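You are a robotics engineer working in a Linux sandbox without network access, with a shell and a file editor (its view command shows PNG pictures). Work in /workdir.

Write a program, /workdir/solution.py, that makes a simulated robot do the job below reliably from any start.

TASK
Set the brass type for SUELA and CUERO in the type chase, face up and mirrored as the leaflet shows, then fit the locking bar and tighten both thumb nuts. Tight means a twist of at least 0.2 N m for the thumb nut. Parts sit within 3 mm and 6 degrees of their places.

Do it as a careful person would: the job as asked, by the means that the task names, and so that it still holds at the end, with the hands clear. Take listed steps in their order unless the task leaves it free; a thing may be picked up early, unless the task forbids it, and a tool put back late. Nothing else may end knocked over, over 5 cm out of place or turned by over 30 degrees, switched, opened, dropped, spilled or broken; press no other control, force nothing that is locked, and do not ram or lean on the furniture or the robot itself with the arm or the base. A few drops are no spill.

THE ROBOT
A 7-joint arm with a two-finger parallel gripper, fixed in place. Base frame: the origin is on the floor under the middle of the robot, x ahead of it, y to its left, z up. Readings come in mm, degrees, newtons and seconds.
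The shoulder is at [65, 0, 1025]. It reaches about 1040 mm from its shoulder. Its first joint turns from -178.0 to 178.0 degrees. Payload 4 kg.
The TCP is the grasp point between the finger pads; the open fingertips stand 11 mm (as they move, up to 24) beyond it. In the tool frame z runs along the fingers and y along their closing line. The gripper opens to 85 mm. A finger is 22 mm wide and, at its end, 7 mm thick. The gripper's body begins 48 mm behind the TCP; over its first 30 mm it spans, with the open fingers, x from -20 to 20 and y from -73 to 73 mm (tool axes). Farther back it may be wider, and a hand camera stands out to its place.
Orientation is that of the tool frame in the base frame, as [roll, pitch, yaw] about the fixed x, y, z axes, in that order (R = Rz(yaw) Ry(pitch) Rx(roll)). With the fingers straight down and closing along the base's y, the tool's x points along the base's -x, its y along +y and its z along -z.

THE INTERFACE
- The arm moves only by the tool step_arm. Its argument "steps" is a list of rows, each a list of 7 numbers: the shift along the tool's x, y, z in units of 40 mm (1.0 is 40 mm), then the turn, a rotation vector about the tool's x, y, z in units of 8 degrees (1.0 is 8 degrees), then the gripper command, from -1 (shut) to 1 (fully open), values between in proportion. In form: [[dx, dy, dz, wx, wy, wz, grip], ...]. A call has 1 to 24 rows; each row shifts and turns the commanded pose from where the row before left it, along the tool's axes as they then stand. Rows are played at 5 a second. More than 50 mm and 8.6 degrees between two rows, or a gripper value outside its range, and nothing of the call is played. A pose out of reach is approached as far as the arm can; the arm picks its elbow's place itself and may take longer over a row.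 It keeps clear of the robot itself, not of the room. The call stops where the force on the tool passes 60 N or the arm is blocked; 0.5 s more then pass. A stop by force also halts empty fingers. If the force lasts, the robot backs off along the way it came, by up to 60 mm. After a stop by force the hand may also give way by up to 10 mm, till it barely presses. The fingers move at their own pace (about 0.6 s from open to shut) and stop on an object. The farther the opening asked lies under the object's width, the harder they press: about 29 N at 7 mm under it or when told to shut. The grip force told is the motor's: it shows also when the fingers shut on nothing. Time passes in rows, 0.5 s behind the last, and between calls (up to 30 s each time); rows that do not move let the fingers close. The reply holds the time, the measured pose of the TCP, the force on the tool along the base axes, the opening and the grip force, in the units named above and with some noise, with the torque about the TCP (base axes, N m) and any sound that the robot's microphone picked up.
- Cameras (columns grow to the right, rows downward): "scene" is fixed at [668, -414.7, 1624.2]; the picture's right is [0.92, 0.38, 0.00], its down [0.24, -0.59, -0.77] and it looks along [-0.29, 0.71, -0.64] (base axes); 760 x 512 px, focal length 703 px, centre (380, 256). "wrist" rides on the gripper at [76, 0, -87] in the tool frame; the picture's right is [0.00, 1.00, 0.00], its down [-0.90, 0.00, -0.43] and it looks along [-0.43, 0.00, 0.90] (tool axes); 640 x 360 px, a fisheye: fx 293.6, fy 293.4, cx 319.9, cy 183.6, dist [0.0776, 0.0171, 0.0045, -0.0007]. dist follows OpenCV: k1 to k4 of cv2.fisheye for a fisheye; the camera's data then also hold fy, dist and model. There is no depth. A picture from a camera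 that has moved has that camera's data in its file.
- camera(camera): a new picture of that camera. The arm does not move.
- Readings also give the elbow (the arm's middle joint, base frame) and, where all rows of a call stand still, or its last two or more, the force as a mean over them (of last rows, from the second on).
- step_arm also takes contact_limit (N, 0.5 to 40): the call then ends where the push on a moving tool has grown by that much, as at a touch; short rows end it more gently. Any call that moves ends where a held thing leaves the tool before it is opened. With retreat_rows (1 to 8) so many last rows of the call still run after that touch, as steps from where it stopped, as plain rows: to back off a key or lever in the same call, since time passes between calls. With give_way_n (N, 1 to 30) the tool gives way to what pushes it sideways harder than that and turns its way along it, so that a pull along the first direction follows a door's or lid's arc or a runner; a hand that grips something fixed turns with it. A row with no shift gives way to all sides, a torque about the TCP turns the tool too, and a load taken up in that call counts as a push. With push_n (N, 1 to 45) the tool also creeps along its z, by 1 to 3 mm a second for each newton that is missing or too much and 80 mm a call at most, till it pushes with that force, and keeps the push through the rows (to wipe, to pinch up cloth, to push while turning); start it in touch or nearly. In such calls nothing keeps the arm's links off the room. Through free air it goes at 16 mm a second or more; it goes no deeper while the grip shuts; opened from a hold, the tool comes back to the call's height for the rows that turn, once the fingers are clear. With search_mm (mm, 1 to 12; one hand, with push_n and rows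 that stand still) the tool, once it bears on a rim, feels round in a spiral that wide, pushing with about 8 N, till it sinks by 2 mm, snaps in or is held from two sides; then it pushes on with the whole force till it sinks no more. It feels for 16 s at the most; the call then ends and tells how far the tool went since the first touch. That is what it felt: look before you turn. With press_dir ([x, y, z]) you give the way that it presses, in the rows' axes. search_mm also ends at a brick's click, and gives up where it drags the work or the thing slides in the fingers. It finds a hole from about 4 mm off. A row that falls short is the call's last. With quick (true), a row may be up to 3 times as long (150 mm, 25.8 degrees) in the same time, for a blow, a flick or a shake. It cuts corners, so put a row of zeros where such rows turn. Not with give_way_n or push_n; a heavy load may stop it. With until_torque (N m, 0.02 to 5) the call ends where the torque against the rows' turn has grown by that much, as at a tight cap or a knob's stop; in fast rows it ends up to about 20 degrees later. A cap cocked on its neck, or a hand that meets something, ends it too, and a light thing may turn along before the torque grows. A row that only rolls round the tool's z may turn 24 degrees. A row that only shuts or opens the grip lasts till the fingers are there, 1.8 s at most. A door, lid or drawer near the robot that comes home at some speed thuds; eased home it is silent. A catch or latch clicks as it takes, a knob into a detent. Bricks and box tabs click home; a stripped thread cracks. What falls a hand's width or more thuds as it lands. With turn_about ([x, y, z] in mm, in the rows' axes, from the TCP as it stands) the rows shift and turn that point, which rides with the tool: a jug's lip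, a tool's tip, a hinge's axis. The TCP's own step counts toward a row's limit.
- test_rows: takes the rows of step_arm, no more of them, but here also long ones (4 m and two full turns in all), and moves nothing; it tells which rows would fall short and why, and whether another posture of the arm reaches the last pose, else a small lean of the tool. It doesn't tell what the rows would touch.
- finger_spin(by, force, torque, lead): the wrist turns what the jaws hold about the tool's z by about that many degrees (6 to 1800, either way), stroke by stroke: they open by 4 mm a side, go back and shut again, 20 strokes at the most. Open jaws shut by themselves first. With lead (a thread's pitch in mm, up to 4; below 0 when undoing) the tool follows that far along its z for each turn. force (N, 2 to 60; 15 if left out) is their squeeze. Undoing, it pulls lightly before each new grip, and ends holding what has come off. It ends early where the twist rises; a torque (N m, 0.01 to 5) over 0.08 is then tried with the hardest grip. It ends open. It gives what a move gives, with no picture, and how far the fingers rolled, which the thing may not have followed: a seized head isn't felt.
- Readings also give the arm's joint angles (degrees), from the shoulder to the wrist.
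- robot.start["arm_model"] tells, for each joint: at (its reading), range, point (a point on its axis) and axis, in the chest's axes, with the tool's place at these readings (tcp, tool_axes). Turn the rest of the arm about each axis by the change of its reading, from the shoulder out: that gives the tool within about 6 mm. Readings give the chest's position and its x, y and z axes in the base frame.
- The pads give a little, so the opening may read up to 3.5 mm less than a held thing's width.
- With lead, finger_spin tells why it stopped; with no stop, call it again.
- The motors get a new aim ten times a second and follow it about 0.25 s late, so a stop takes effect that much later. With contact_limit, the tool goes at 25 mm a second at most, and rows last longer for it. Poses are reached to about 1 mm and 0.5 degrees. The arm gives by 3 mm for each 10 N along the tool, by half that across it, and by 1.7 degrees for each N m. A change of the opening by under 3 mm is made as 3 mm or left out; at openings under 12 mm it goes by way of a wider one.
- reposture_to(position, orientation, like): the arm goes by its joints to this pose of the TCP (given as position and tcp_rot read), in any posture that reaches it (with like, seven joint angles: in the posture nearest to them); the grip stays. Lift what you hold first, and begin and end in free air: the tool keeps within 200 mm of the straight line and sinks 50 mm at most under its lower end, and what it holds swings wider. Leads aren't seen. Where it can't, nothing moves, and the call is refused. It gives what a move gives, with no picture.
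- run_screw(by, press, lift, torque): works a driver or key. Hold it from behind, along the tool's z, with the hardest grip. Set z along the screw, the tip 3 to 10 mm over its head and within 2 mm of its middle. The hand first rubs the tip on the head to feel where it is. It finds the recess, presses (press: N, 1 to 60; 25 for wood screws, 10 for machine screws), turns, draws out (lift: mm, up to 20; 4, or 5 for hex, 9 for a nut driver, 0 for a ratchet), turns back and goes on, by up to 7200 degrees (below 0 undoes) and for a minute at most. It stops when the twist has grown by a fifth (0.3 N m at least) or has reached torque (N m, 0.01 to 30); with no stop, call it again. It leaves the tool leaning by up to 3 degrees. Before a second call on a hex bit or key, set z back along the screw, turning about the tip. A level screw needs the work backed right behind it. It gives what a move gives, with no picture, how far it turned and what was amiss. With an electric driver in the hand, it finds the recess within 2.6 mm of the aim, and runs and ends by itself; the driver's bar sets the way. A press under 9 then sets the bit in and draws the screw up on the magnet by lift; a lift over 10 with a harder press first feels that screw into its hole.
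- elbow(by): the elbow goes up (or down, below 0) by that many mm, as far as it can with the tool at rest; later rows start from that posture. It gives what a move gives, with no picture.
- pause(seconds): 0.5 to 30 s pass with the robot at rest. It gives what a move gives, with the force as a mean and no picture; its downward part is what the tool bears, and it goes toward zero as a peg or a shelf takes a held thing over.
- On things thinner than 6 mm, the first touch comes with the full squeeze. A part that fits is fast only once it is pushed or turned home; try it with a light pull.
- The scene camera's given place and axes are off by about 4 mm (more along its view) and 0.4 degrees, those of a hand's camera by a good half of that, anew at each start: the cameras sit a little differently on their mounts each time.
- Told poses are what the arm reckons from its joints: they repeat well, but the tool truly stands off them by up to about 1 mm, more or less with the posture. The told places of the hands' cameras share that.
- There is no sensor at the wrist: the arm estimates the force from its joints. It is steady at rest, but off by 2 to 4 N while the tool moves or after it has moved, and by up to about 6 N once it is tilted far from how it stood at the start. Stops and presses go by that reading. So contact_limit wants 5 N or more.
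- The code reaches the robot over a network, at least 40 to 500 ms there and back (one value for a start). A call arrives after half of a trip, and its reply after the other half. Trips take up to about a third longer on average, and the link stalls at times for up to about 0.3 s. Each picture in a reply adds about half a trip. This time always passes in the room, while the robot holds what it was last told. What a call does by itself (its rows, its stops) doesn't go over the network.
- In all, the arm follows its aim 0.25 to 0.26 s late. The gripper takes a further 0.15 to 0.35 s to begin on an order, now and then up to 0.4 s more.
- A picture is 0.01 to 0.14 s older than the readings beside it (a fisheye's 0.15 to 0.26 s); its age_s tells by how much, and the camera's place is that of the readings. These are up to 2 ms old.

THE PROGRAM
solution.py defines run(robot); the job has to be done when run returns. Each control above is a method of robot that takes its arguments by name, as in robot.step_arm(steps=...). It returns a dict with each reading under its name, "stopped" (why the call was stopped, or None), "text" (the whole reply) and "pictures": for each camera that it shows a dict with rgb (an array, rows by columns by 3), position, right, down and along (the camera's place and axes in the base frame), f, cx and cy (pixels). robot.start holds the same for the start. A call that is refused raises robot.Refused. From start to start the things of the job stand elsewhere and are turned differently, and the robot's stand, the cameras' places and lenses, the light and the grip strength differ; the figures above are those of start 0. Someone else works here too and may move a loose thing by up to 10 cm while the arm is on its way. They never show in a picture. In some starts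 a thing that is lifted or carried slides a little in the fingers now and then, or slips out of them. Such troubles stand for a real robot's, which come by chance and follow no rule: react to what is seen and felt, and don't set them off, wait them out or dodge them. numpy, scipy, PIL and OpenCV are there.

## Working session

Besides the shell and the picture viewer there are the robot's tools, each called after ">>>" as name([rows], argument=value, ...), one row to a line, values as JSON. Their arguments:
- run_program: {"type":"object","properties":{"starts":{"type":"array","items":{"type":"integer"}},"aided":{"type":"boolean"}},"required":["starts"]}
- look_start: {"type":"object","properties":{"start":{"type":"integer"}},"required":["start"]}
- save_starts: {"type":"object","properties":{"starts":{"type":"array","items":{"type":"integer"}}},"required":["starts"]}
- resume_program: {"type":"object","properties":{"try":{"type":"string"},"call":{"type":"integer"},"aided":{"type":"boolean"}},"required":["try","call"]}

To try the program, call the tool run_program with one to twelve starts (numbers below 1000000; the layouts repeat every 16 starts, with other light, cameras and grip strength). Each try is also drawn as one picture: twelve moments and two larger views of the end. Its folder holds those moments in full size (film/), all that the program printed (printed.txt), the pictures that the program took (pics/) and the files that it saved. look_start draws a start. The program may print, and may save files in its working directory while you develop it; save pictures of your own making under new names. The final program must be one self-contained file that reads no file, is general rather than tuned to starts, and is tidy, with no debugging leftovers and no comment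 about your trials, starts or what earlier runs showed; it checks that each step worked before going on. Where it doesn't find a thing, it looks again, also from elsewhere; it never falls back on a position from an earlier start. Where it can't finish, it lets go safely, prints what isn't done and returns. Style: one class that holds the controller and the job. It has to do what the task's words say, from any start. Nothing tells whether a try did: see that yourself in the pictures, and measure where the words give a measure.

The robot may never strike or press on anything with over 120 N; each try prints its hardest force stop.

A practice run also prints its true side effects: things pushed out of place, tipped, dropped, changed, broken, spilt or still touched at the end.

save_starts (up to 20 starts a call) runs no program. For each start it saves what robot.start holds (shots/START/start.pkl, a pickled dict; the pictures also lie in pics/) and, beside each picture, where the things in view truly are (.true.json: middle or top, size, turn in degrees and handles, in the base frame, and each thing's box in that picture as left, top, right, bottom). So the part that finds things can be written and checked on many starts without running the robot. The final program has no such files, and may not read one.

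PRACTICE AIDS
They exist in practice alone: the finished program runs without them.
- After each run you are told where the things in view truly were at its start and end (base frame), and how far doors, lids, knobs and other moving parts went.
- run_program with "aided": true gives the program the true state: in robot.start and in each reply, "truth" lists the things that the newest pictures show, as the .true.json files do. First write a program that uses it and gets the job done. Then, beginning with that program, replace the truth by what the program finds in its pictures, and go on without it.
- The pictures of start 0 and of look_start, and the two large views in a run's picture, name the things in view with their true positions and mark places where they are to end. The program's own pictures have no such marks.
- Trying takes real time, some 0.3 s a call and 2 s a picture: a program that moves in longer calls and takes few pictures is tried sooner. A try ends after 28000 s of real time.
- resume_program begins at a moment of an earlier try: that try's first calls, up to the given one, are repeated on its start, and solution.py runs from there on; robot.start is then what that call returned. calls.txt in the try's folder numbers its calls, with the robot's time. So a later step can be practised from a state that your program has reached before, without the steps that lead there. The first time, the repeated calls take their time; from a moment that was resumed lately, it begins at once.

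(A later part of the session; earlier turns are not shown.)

View /tmp/v.png

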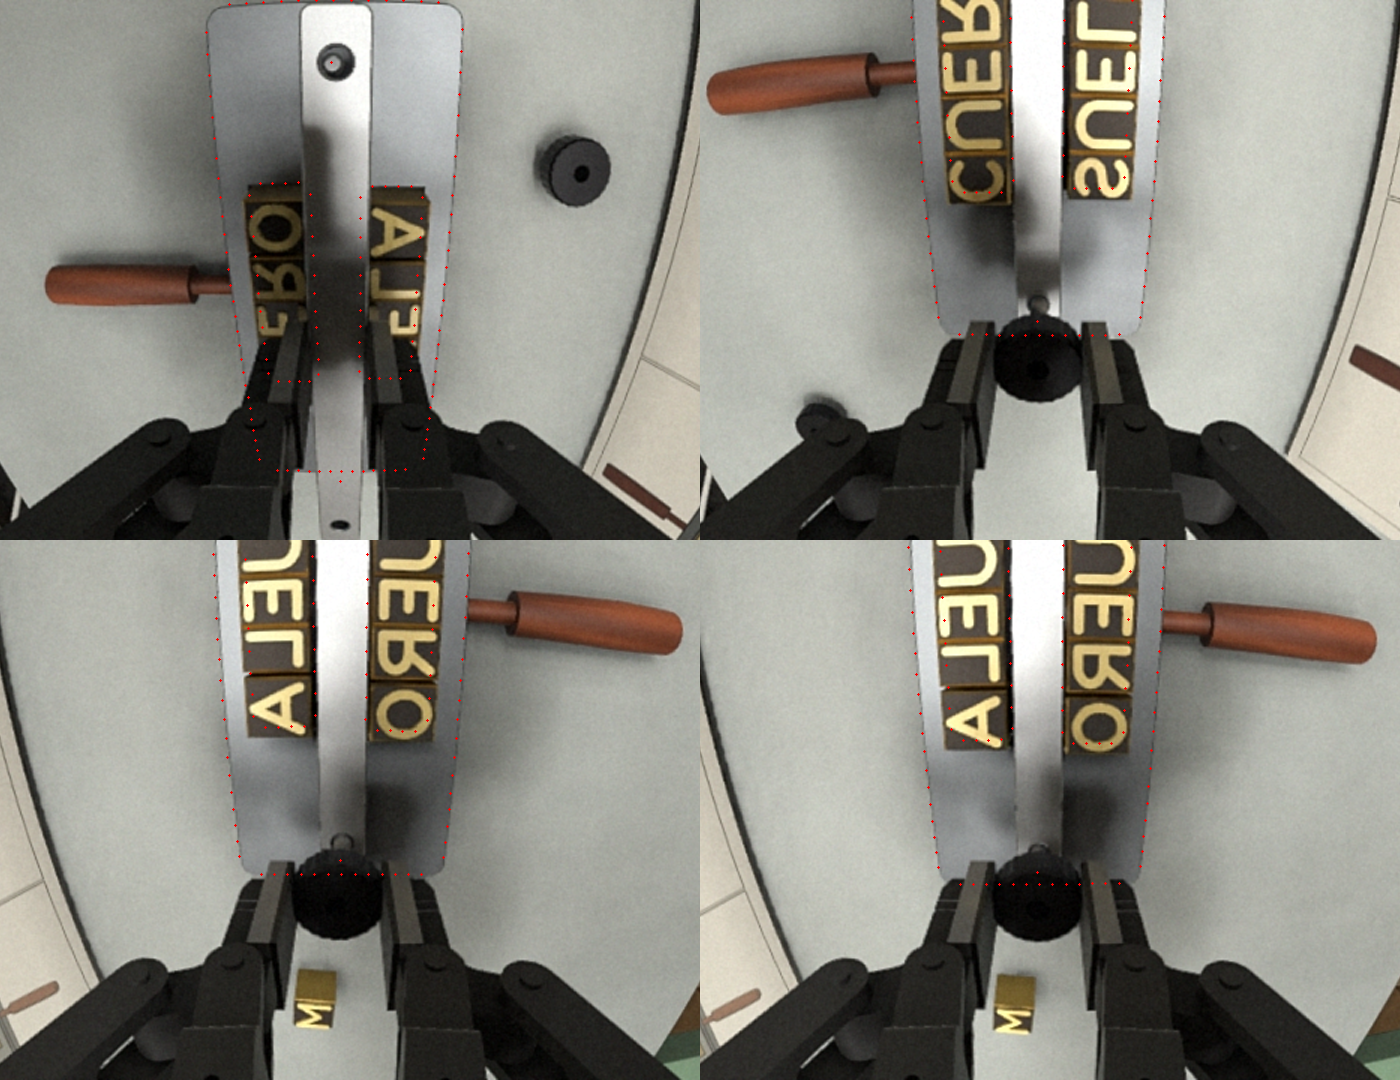

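```bash
cd /workdir && ls && ls dev && cat dev/build.sh && cat dev/tail.py && cat dev/replay.py && sed -n 1,420p src/main.py
```

```text
dev
pics
runs
shots
solution.py
src
start0
__pycache__
base.py
build.sh
dims.py
exp_carry.py
exp_head.py
glyphfit.py
lay.py
replay.py
scene_0.png
scene_1.png
scene_2.png
scene_3.png
tail.py
truth.py
v.png
v2.png
vis.py
x_003_start0.pkl
x_004_start9.pkl
x_006_start1.pkl
x_006_start14.pkl
x_006_start8.pkl
cd /workdir; cat src/main.py dev/tail.py > solution.py; python -c "import ast;ast.parse(open('solution.py').read())"


# ---- development only
import pickle as _pk, time as _time
np.set_printoptions(suppress=True, precision=2, linewidth=220)
class _Rec:
    def __init__(s, robot):
        s._r = robot; s.start = robot.start; s.Refused = robot.Refused; s.f = open('calls.pkl', 'wb'); s.n = 0; s.truth = robot.start.get('truth'); s.keep('start', {}, robot.start)
    def keep(s, name, kw, rep):
        r = dict(rep)
        if r.get('pictures'): r['pictures'] = {k: {**v, 'rgb': cv2.imencode('.png', v['rgb'])[1]} for k, v in r['pictures'].items()}
        _pk.dump((name, kw, r), s.f); s.f.flush()
        if r.get('truth'): s.truth = r['truth']
    def __getattr__(s, name):
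        def call(**kw):
            rep = getattr(s._r, name)(**kw); s.n += 1; s.keep(name, kw, rep)
            if (rep.get('stopped') and 'as much as was asked' not in rep['stopped']) or 'out of reach' in rep['text'] or name == 'finger_spin' or 'search_mm' in kw or 'sound' in rep['text'] or 'heard' in rep['text']:
                print(f'   !{s.n} {name}', rep.get('position'), rep.get('opening'), ' | '.join(l for l in rep['text'].split('chest axes')[-1].split('\n')[1:] if l)[:260])
            return rep
        return call
def _kind(t): n = t['name']; return n[7].upper() if 'letter' in n else 'bar' if 'bar' in n else 'nut' if 'nut' in n else None
def _fmt(T, x):
    if isinstance(x, Record) and hasattr(x, 'kind') and hasattr(x, 'R'):
        o = f"{x.kind}{x.p} y{bearing(x.R[:, 0]):.1f}" + (f" s{x.score:.2f}" if hasattr(x, 'score') else '')
        tt = [t for t in getattr(T.robot, 'truth', None) or [] if _kind(t) == x.kind]
        if tt:
            t = min(tt, key=lambda t: np.linalg.norm(x.p - t['centre'])); o += f" (err {np.round(x.p - t['centre'], 1)} {wrap(bearing(x.R[:, 0]) - t.get('yaw', 0)):.0f})"
        return o
    if isinstance(x, Record): return ''
    if isinstance(x, (tuple, list)): return ' '.join(_fmt(T, y) for y in x)
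    if isinstance(x, (float, np.floating)): return f'{x:.2f}'
    return str(x)
def _trace(name, after):
    f = getattr(TypeSetter, name)
    def g(T, *a, **k):
        r = f(T, *a, **k); print(f"{getattr(T.robot, 'n', 0)} t{T.reply['t']:.0f} {name}", after(T, a, r)); return r
    g.__name__ = name; setattr(TypeSetter, name, g)
_trace('find_chase', lambda T, a, r: _fmt(T, T.chase))
_trace('calibrate', lambda T, a, r: f"{_fmt(T, T.chase)} level {T.level:.1f} mount {T.mount}")
_trace('survey', lambda T, a, r: ' '.join(f'{t.kind}{t.score:.2f}' for t in T.loose))
_trace('recognise', lambda T, a, r: _fmt(T, r))
_trace('pick', lambda T, a, r: f"held {T.held.p} final {T.held.final} lean {T.R[:, 2]} open {T.reply['opening']} F {T.reply['finger_force']} J {np.round(T.reply['joint angles'])}")
_trace('park', lambda T, a, r: _fmt(T, T.loose[-1]))
_trace('check_chase', lambda T, a, r: f"{r} {_fmt(T, T.chase)}")
def _inhand(T):
    tt = [t for t in T.robot.truth or [] if T.held and _kind(t) == T.held.kind]
    if not tt: return ''
    t = min(tt, key=lambda t: np.linalg.norm(T.p - t['centre'])); return f" TRUE slide {np.round((t['centre'] - T.p) @ T.R - T.held.p, 1)} tilt {t.get('tilt')}"
_trace('check_letter', lambda T, a, r: _fmt(T, r) + _inhand(T))
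_trace('hover', lambda T, a, r: _inhand(T))
_trace('lower', lambda T, a, r: f"{_fmt(T, a)} -> {r} at {(T.p + T.R @ T.held.p - T.chase.p) @ T.chase.R} under {T.underside():.1f} F {T.reply['force']}")
_trace('press_on', lambda T, a, r: _fmt(T, r))
_trace('set_letter', lambda T, a, r: f"===== {T.fitted[-1].kind} {T.fitted[-1].p}")
def run(robot):
    TypeSetter(_Rec(robot)).work()
import pickle, cv2, numpy as np, importlib.util, sys, glob
np.set_printoptions(suppress=True, precision=2, linewidth=220)
def load(run):
    run=glob.glob(f'/workdir/runs/{run}*')[0] if not run.startswith('/') else run
    out=[]
    with open(run+'/calls.pkl','rb') as f:
        while True:
            try: n,k,r=pickle.load(f)
            except EOFError: break
            if r.get('pictures'): r['pictures']={c:{**v,'rgb':cv2.imdecode(v['rgb'],1)} for c,v in r['pictures'].items()}
            out.append((n,k,r))
    return out
def module(path='/workdir/src/main.py'):
    spec=importlib.util.spec_from_file_location('m',path); m=importlib.util.module_from_spec(spec); spec.loader.exec_module(m); return m
class Stop(BaseException): pass
class Fake:
    class Refused(Exception): pass
    def __init__(s,calls,until=10**9): s.calls=calls; s.start=calls[0][2]; s.i=0; s.until=until
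    n=property(lambda s:s.i)
    truth=property(lambda s:next((c[2]['truth'] for c in s.calls[s.i::-1] if c[2].get('truth')),None))
    def __getattr__(s,name):
        def call(**kw):
            if s.i>=s.until or s.i+1>=len(s.calls): raise Stop()
            n,k,r=s.calls[s.i+1]
            if n!=name:
                if name=='reposture_to': raise s.Refused('replayed refusal')
                raise Stop(f'diverged at {s.i+1}: {n} vs {name}')
            s.i+=1
            return r
        return call
def replay(run,until,path=None):
    import os
    d=glob.glob(f'/workdir/runs/{run}*')[0]; calls=load(d); m=module(path or d+'/solution.py')
    T=m.TypeSetter(Fake(calls,until))
    try: T.work()
    except Stop as e: print('stop',T.robot.i,e)
    return m,T,calls
def view_at(T,calls,i):
    r=calls[i][2]; h=T.held; T.held=None; T.read(next(c[2] for c in calls[i::-1] if 'position' in c[2]),True); T.held=h; c=list(r['pictures'])[0]; return T.make_view(r['pictures'][c],c)
def tile(ims,cols):
    h=max(i.shape[0] for i in ims); w=max(i.shape[1] for i in ims); rows=-(-len(ims)//cols); o=np.zeros((rows*h,cols*w,3),np.uint8)
    for k,i in enumerate(ims): o[k//cols*h:k//cols*h+i.shape[0],k%cols*w:k%cols*w+i.shape[1]]=i
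    return o
def save(im,path='/tmp/v.png'): cv2.imwrite(path,np.uint8(np.clip(np.nan_to_num(im),0,255))[...,::-1])
"""Set SUELA and CUERO in the type chase, fit the locking bar and tighten both thumb nuts.

Lengths are in mm and angles in degrees. A thing is a record with its kind, the middle p of its
body and its axes R in the base frame. The chase's x runs along its rows, its y away from its handle.
"""
import itertools
from types import SimpleNamespace as Record

import cv2
import numpy as np
from scipy import ndimage
from scipy.optimize import least_squares
from scipy.spatial.transform import Rotation
from scipy.special import ndtr

X, Y, Z = np.eye(3)

# The robot.
SHOULDER = np.array([65., 0., 1025.])
TOOL_LENGTH = 310           # from the wrist's middle to the TCP
REACH = 718                 # from the shoulder to the wrist's middle
TIP = 24                    # from the TCP to the tips of nearly shut fingers
BENCH_GUESS = 740           # where the search for the bench's height begins
MOUNT_LEEWAY = [6, 6, 6, .7, .7, .7]    # how far the wrist camera may sit off its told place and axes
CARRY = 92                  # height of the TCP over the bench on its ways

# The chase and its parts.
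ROWS = [Record(word="SUELA", y=19., half=40.5), Record(word="CUERO", y=-19., half=41.9)]
POCKET_HALF_WIDTH, POCKET_DEPTH = 10.55, 7.
STUD_X, STUD_HEIGHT = 80., 22.
WIDTH = dict(S=15, U=17, E=14, L=13, A=19, C=16, R=16, O=18, M=20, T=13)
SIZE = {kind: np.array(size, float) for kind, size in dict(
    {char: (width, 20, 23) for char, width in WIDTH.items()},
    chase=(200, 80, 19), bar=(186, 16, 9), nut=(26, 26, 15)).items()}
RELIEF, STROKE = 1.5, 1.52  # height and half width of a letter's raised stroke
TWIST = 0.3                 # N m on each thumb nut

CORNERS = np.array(list(itertools.product((-.5, .5), repeat=3)))
ON_LEVEL = np.array([[1, 0, 0, 0, 0, 0], [0, 1, 0, 0, 0, 0], [0, 0, 0, 0, 0, 1.]])


def turn(axis, degrees):
    return Rotation.from_rotvec(np.multiply(axis, degrees), degrees=True).as_matrix()


def turn_between(first, second):
    return Rotation.from_matrix(first.T @ second).as_rotvec(degrees=True)


def bearing(vector):
    return np.degrees(np.arctan2(vector[1], vector[0]))


def wrap(degrees):
    return (degrees + 180) % 360 - 180


def unit(vector):
    return vector / np.linalg.norm(vector, axis=-1, keepdims=True)


def at_height(point, z):
    return np.array([point[0], point[1], z])


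def hand_axes(heading, pitch=0, roll=0):
    """Fingers down and the camera toward the heading; a pitch swings the fingertips that way."""
    return turn(Z, heading) @ turn(Y, -pitch) @ turn(X, 180 + roll)


def lattice(half, pitch):
    ticks = np.arange(-round(half / pitch), round(half / pitch) + 1) * pitch
    x, y = np.meshgrid(ticks, ticks)
    return np.stack([x, y, 0 * x], -1)


def arc(x, y, a, b, start, end):
    angles = np.radians(np.linspace(start, end, 40))
    return list(zip(x + a * np.cos(angles), y + b * np.sin(angles)))


STROKES = {
    "S": [arc(0, 3.5, 4.7, 3.5, 26, 270) + arc(0, -3.5, 4.7, 3.5, 90, -154)],
    "U": [[(-5.8, 7)] + arc(0, -1.9, 5.8, 5.1, 180, 360) + [(5.8, 7)]],
    "E": [[(4.3, 7), (-4.3, 7), (-4.3, -7), (4.3, -7)], [(-4.3, 0), (2.2, 0)]],
    "L": [[(-3.9, 7), (-3.9, -7), (3.9, -7)]],
    "A": [[(-6.6, -6.9), (0, 6.9), (6.6, -6.9)], [(-4.5, -2.7), (4.5, -2.7)]],
    "C": [arc(.9, 0, 6, 7, 46, 314)],
    "R": [[(-5.1, -7), (-5.1, 7)] + arc(0, 3.2, 5.1, 3.8, 90, -90) + [(-5.1, -.6)], [(0, -.6), (5.1, -7)]],
    "O": [arc(0, 0, 6.2, 7, 0, 360)],
    "M": [[(-7.5, -7), (-7.5, 7), (0, -2.6), (7.5, 7), (7.5, -7)]],
    "T": [[(-3.4, 7), (3.4, 7)], [(0, 7), (0, -7)]],
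}


class TypeSetter:
    """The arm's controller, its eyes and the job. A step that fails raises RuntimeError."""

    def __init__(self, robot):
        self.robot = robot
        self.gap = 85.
        self.held = None            # the thing in the fingers, with its pose in the tool frame
        self.read(robot.start, anew=True)
        self.mount = np.zeros(6)    # shift and turn of the wrist camera from its told place
        self.level = BENCH_GUESS
        self.chase = None
        self.loose = []             # parts that lie about
        self.fitted = []            # parts in the chase, with their poses in its frame
        self.drift = 0              # how far across the rows the pockets are felt from where they are seen
        self.white = {}
        self.glyphs = {char: self.draw_glyph(strokes) for char, strokes in STROKES.items()}
        self.outlines = self.draw_outlines()

    # ------------------------------------------------------------------ the arm

    def read(self, reply, anew=False):
        """Take in a reply; anew, the commanded pose is taken to be the measured one."""
        self.reply = reply
        self.p = np.array(reply["position"], float)
        self.R = Rotation.from_euler("xyz", reply["tcp_rot"], degrees=True).as_matrix()
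        if anew or np.linalg.norm(self.p - self.aim) > 4:
            self.aim, self.aim_R = self.p, self.R
        else:
            self.aim = self.aim + .2 * (self.p - self.aim)
            self.aim_R = self.aim_R @ turn(turn_between(self.aim_R, self.R), .5)
        if self.held and reply["opening"] < self.held.width - 4:
            kind, self.held = self.held.kind, None
            raise RuntimeError(f"{kind} slipped out of the fingers")

    def play(self, path, **options):
        """Go through the poses of a path; tell whether a touch ended the move."""
        for first in range(0, len(path), 24):
            rows = []
            for p, R in path[first:first + 24]:
                rows.append(np.r_[(p - self.aim) @ self.aim_R / 40, turn_between(self.aim_R, R) / 8,
                                  self.gap / 42.5 - 1].tolist())
                self.aim, self.aim_R = p, R
            reply = self.robot.step_arm(steps=rows, **options)
            self.read(reply, anew=bool(reply["stopped"]) or "push_n" in options)
            if reply["stopped"]:
                if not options:
                    raise RuntimeError(reply["stopped"])
                return True
        return False

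    def glide(self, p, R=None, step=None, **options):
        """Go straight to a pose."""
        start, start_R = self.aim, self.aim_R
        spin = turn_between(start_R, start_R if R is None else R)
        step = step or (25 if self.held else 45)
        count = int(np.ceil(max(np.linalg.norm(p - start) / step, np.linalg.norm(spin) / 7, 1)))
        return self.play([(start + (p - start) * share, start_R @ turn(spin, share))
                          for share in np.arange(1, count + 1) / count], **options)

    def feel(self, p, R=None, step=1.5, limit=6):
        """Creep to a pose; tell whether the tool touched something on its way."""
        return self.glide(p, R, step, contact_limit=limit)

    def grip(self, gap):
        self.gap = gap
        self.play([(self.aim, self.aim_R)])

    def rise(self):
        if self.aim[2] < self.level + CARRY - 2:
            self.glide(at_height(self.aim, self.level + CARRY), step=15)

    @staticmethod
    def wrist(p, R):
        """The wrist's place from the shoulder, and the last joint's angle, at a pose."""
        arm = p - TOOL_LENGTH * R[:, 2] - SHOULDER
        return arm, wrap(bearing(R[:, 0]) - bearing(arm))

    def reachable(self, p, R):
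        arm, twist = self.wrist(at_height(p, max(p[2], self.level + CARRY)), R)
        return np.linalg.norm(arm) < REACH and np.hypot(*arm[:2]) > 255 and abs(twist) < 163

    def travel(self, p, R):
        """Go to a pose over the tops of things; the hand turns at the end that is nearer to the robot."""
        self.rise()
        over = at_height(p, max(p[2], self.level + CARRY))
        (arm, twist), (goal_arm, goal_twist) = self.wrist(self.aim, self.aim_R), self.wrist(over, R)
        joints = self.reply["joint angles"]
        if abs(goal_twist - twist) > 20 or abs(joints[2]) > 25 or joints[1] < -10:
            hub = min(arm, goal_arm, key=lambda a: np.hypot(*a[:2]))
            azimuth = bearing(hub)
            hub = at_height(SHOULDER + hub * min(1, 620 / np.hypot(*hub[:2])), max(over[2], self.aim[2]))
            self.glide(hub, hand_axes(azimuth + twist))
            angles = Rotation.from_matrix(hand_axes(azimuth + goal_twist)).as_euler("xyz", degrees=True)
            try:
                self.read(self.robot.reposture_to(position=hub.tolist(), orientation=angles.tolist(),
                                                  like=[float(azimuth), 30, 0, 90, 0, 60, float(goal_twist)]), anew=True)
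            except self.robot.Refused:
                self.play([(hub, hand_axes(azimuth + step))
                           for step in np.linspace(twist, goal_twist, 2 + int(abs(goal_twist - twist) / 7))])
        self.glide(over, R)
        if p[2] < over[2] - 1:
            self.glide(p, R, step=15)
        if np.linalg.norm(self.p - p) > 6:
            raise RuntimeError("the arm fell short of its goal")

    # ------------------------------------------------------------------ pictures

    def make_view(self, picture, name):
        """A picture with its camera, and the boxes that hide things in it."""
        gap, tip = self.reply["opening"], TIP - 13 * (self.reply["opening"] / 85) ** 3
        fingers = [(self.p + self.R @ [0, side * (gap / 2 + reach), tip - back - 40], self.R, np.array(size))
                   for side in (-1, 1) for reach, back, size in ((4, 0, (22, 8, 80)), (18, 24, (28, 36, 80)))]
        view = Record(name=name, rgb=np.asarray(picture["rgb"], np.float32), dist=picture.get("dist"),
                      told=np.array(picture["position"], float), fingers=fingers,
                      told_R=np.column_stack([picture["right"], picture["down"], picture["along"]]),
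                      focal=np.array([picture["f"], picture.get("fy", picture["f"])]),
                      middle=np.array([picture["cx"], picture["cy"]]))
        return self.mounted(view, self.mount if name == "wrist" else np.zeros(6))

    @staticmethod
    def mounted(view, mount):
        view.p, view.R = view.told + view.told_R @ mount[:3], view.told_R @ turn(mount[3:], 1)
        return view

    def look(self, name="wrist"):
        self.read(self.robot.pause(seconds=.5))
        return self.make_view(self.robot.camera(camera=name)["pictures"][name], name)

    @staticmethod
    def project(view, points):
        local = (points - view.p) @ view.R
        if view.dist is None:
            return view.middle + view.focal * local[..., :2] / np.maximum(local[..., 2:], 1)
        radius = np.hypot(local[..., :1], local[..., 1:2]) + 1e-9
        angle = np.arctan2(radius, local[..., 2:])
        bent = angle * np.polyval([*view.dist[::-1], 1], angle ** 2)
        return view.middle + view.focal * local[..., :2] * bent / radius

    def sample(self, view, points):
        """The colours at a grid of points; NaN outside the picture."""
        pixels = self.project(view, points).astype(np.float32)
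        return cv2.remap(view.rgb, pixels, None, cv2.INTER_LINEAR, borderValue=(np.nan,) * 3)

    @staticmethod
    def hidden(view, points, boxes, margin=1.5):
        """Which points lie behind any of the boxes (middle, axes, size)."""
        behind = np.zeros(points.shape[:-1], bool)
        for p, R, size in boxes:
            eye, rays, half = (view.p - p) @ R, (points - view.p) @ R + 1e-9, size / 2 + margin
            ends = np.stack([(-half - eye) / rays, (half - eye) / rays])
            behind |= ends.min(0).max(-1) < np.minimum(ends.max(0).min(-1), 1)
        return behind

    def tint(self, view, points):
        """Log colours at a grid of points, relative to the bare bench; unseen points are black."""
        colours = cv2.GaussianBlur(np.nan_to_num(self.sample(view, points)), (0, 0), .8)
        if view.name not in self.white:
            ring = lattice(170, 5)
            radius = np.linalg.norm(ring, axis=-1)
            around = self.sample(view, at_height(self.chase.p, self.level) + ring)[(radius > 110) & (radius < 170)]
            self.white[view.name] = np.nanmedian(around, 0)
        return np.log((colours + 3) / (self.white[view.name] + 3))

    # ------------------------------------------------------------------ the bench

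    def bare_bench(self, view):
        """Where on the map the picture shows bare bench."""
        tint = self.tint(view, at_height(self.map_middle, self.level) + lattice(520, 2.5))
        light = tint.mean(2)
        hue = np.linalg.norm(cv2.GaussianBlur(tint - light[..., None], (0, 0), 1.5), axis=2)
        rough = cv2.morphologyEx(light, cv2.MORPH_GRADIENT, np.ones((3, 3)))
        bare = ndimage.binary_opening((abs(light) < .5) & (hue < .04) & (rough < .08), np.ones((3, 3)))
        labels, count = ndimage.label(bare)
        return labels == 1 + np.argmax(np.bincount(labels.ravel(), minlength=count + 2)[1:])

    def map_bench(self, view):
        """Add a picture to the map that tells how far a place lies off the open bench."""
        self.bench = self.bench | self.bare_bench(view)
        near = ndimage.binary_fill_holes(ndimage.distance_transform_edt(~self.bench) < 20)
        self.off_bench = 2.5 * ndimage.distance_transform_edt(ndimage.distance_transform_edt(near) < 20)

    def on_map(self, chart, points):
        cells = (np.atleast_2d(points) - self.map_middle + 520) / 2.5
        return ndimage.map_coordinates(chart, [cells[:, 1], cells[:, 0]], order=1, mode="nearest")

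    def overhang(self, points):
        """How far points reach over whatever stands behind the work."""
        return self.on_map(self.off_bench, points) * ((np.atleast_2d(points) - self.map_middle) @ self.back > 60)

    # ------------------------------------------------------------------ chase, bar and nuts: by their outlines

    @staticmethod
    def draw_outlines():
        """Per kind, rows of: a point on a top edge, its outward normal and the depth of the wall under it."""
        def box(y, half_x, half_y, outward, wall, corner):
            for side in (-1, 1):
                for x in np.linspace(corner - half_x, half_x - corner, int(half_x / 3.5)):
                    yield x, y + side * half_y, 0, side * outward, wall
                for across in np.linspace(corner - half_y, half_y - corner, max(4, int(half_y / 3))):
                    yield side * half_x, y + across, side * outward, 0, wall

        def ring(x, radius, outward, wall, count):
            for angle in np.arange(count) * 2 * np.pi / count:
                cos, sin = np.cos(angle), np.sin(angle)
                yield x + radius * cos, radius * sin, outward * cos, outward * sin, wall

        edges = dict(
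            chase=[box(0, 100, 40, 1, 18, 8)] + [box(r.y, r.half, POCKET_HALF_WIDTH, -1, 6, 4) for r in ROWS],
            bar=[box(0, 93, 8, 1, 9, 4)] + [ring(x, 4.2, -1, 9, 10) for x in (-STUD_X, STUD_X)],
            nut=[ring(0, 12.8, 1, 15, 28), ring(0, 3.3, -1, 15, 8)])
        return {kind: np.insert([row for part in parts for row in part], [2, 4], [SIZE[kind][2] / 2, 0], axis=1)
                for kind, parts in edges.items()}

    def search_outline(self, view, kind, middle, half, count=1, pitch=2.):
        """The likeliest poses of a chase, bar or nut on the bench round a place."""
        height = SIZE[kind][2]
        grid = at_height(middle, self.level + height) + lattice(half, pitch)
        colours = np.log(cv2.GaussianBlur(np.nan_to_num(self.sample(view, grid)), (0, 0), .7) + 3)
        light = colours.mean(2)
        edges = np.tanh(np.hypot(*np.gradient(light)) / .05)
        stencil = lattice(130, pitch)
        x, y = stencil[..., 0], stencil[..., 1]
        offsets = stencil[..., None, :2] - self.outlines[kind][:, :2]
        normals = self.outlines[kind][:, 3:5]
        across, along = (offsets * normals).sum(-1), (offsets * normals[:, ::-1] * [1, -1]).sum(-1)
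        drawing = (np.exp(-.5 * (across / pitch) ** 2) * (abs(along) < 4)).max(-1)
        if kind == "chase":
            red = np.clip(3 * (colours[..., 0] - colours[..., 1]) - .6, 0, 1)
            handle = 2. * ((abs(x) < 8) & (y < -55) & (y > -125))
            layers, yaws, box = [(edges, drawing), (red, handle)], range(0, 360, 3), (abs(x) < 112) & (y < 52)
        elif kind == "bar":
            layers, yaws, box = [(edges, drawing)], range(0, 180, 2), (abs(x) < 103) & (abs(y) < 20)
        else:
            dark = np.clip(ndimage.percentile_filter(light, 70, int(50 / pitch)) - light, 0, .6)
            layers, yaws, box = [(dark, 1. * (np.hypot(x, y) < 13))], [0], np.hypot(x, y) < 24
        kernels = [np.float32((pattern - pattern[box].mean()) * box) for _, pattern in layers]
        best, best_yaw = np.full(light.shape, -np.inf), np.zeros(light.shape)
        for yaw in yaws:
            spin = cv2.getRotationMatrix2D((len(x) // 2,) * 2, -yaw, 1)
            score = sum(cv2.filter2D(np.float32(layer), -1, cv2.warpAffine(kernel, spin, x.shape),
                                     borderType=cv2.BORDER_CONSTANT) for (layer, _), kernel in zip(layers, kernels))
            best_yaw[score > best] = yaw
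            best = np.maximum(best, score)
        peaks = np.argwhere(best == ndimage.maximum_filter(best, int(25 / pitch)))
        peaks = sorted(map(tuple, peaks), key=lambda cell: -best[cell])[:count]
        return [Record(kind=kind, p=grid[cell] - height / 2 * Z, R=turn(Z, best_yaw[cell])) for cell in peaks]

    def find_edges(self, view, thing, reach, boxes):
        """Where a thing's edges lie in a picture, within reach pixels of where its pose puts them.

        Returns the pixels, the edges' normals there, which were found and which were in sight."""
        outline, up = self.outlines[thing.kind], thing.R[:, 2]
        points, normals = thing.p + outline[:, :3] @ thing.R.T, outline[:, 3:6] @ thing.R.T
        pixels = self.project(view, points)
        along = unit(self.project(view, points + np.cross(up, normals)) - pixels)
        across = along[:, ::-1] * [-1, 1]

        def offset(shift):
            return ((self.project(view, points + shift) - pixels) * across).sum(1, keepdims=True)

        across *= np.sign(offset(normals))
        bevel = offset(-.3 * normals)
        foot = np.maximum(np.maximum(offset(-outline[:, 6:] * up), offset(-.3 * up)), 0)
        steps = np.arange(-reach - 4, reach + 4.01, .25)
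        length = 1 if thing.kind == "nut" else 3
        spots = (pixels[:, None, None] + steps[:, None, None] * across[:, None, None]
                 + np.arange(-length, length + 1)[:, None] * along[:, None, None])
        profiles = ndimage.map_coordinates(view.rgb.mean(2), [spots[..., 1], spots[..., 0]], order=1, cval=np.nan)
        window = np.arange(-4, 4.01, .25)
        top, beyond = ndtr(bevel - window), ndtr(window - foot)
        shapes = np.linalg.qr(np.stack([top + .25 * (1 - top - beyond), beyond + 1e-3 * window], 2))[0]
        cuts = np.lib.stride_tricks.sliding_window_view(profiles.mean(2), len(window), axis=1)
        spread = cuts.var(2) * len(window)
        score = (spread - (cuts ** 2).sum(2) + ((cuts @ shapes) ** 2).sum(2)) / (spread + 9 * len(window))
        seen = np.isfinite(score).all(1) & ~self.hidden(view, points, view.fingers + boxes)
        score = np.nan_to_num(score)
        peak = score.argmax(1).clip(1, score.shape[1] - 2)
        before, best, after = (score[np.arange(len(peak)), peak + k] for k in (-1, 0, 1))
        shift = (peak + np.clip(.5 * (before - after) / (before - 2 * best + after - 1e-9), -1, 1)) * .25 - reach
        return pixels + shift[:, None] * across, across, seen & (best > .55) & (abs(shift) < reach - .3), seen

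    @staticmethod
    def shifted(thing, motion):
        return Record(kind=thing.kind, p=thing.p + motion[:3], R=turn(motion[3:], 1) @ thing.R)

    def fit_outline(self, views, thing, reaches=(6, 4, 2, 2), freedom=ON_LEVEL, boxes=(), calibrate=False):
        """Fit a thing's pose to its edges, and the camera's mount with it if asked.

        The result's score is the share of the edges in sight that lie where they should."""
        points, free = self.outlines[thing.kind][:, :3], len(freedom)
        values = np.r_[np.zeros(free), self.mount if calibrate else []]
        leeway = np.r_[np.full(free, 30), MOUNT_LEEWAY if calibrate else []]

        def misses(trial):
            posed = self.shifted(thing, trial[:free] @ freedom)
            placed = posed.p + points @ posed.R.T
            seeing = [self.mounted(view, trial[free:]) if calibrate else view for view in views]
            return np.concatenate([((self.project(view, placed) - pixels) * across).sum(1)[found]
                                   for view, (pixels, across, found, _) in zip(seeing, edges)])

        def costs(trial):
            miss, scale = misses(trial), .2 * reach
            return np.r_[np.sign(miss) * scale * np.sqrt(np.log1p((miss / scale) ** 2)), trial / leeway]

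        for reach in reaches:
            now = self.shifted(thing, values[:free] @ freedom)
            edges = [self.find_edges(view, now, reach, list(boxes)) for view in views]
            values = least_squares(costs, values, max_nfev=30).x
        result = self.shifted(thing, values[:free] @ freedom)
        result.score = (abs(misses(values)) < 1).sum() / max(sum(seen.sum() for *_, seen in edges), len(points) / 3)
        result.mount = values[free:]
        return result

    # ------------------------------------------------------------------ type: by a drawing of the block

    @staticmethod
    def draw_glyph(strokes):
        """The distance from the mirrored glyph's edge, ten cells to the millimetre."""
        sheet = np.full((301, 301), 255, np.uint8)
        lines = [np.int32(np.rint((np.array(stroke) * [-10, 10] + 150) * 8)) for stroke in strokes]
        cv2.polylines(sheet, lines, False, 0, shift=3)
        return cv2.distanceTransform(sheet, cv2.DIST_L2, cv2.DIST_MASK_PRECISE) / 10 - STROKE

    def glyph_distance(self, char, points):
        cells = [points[..., 1] * 10 + 150, points[..., 0] * 10 + 150]
```

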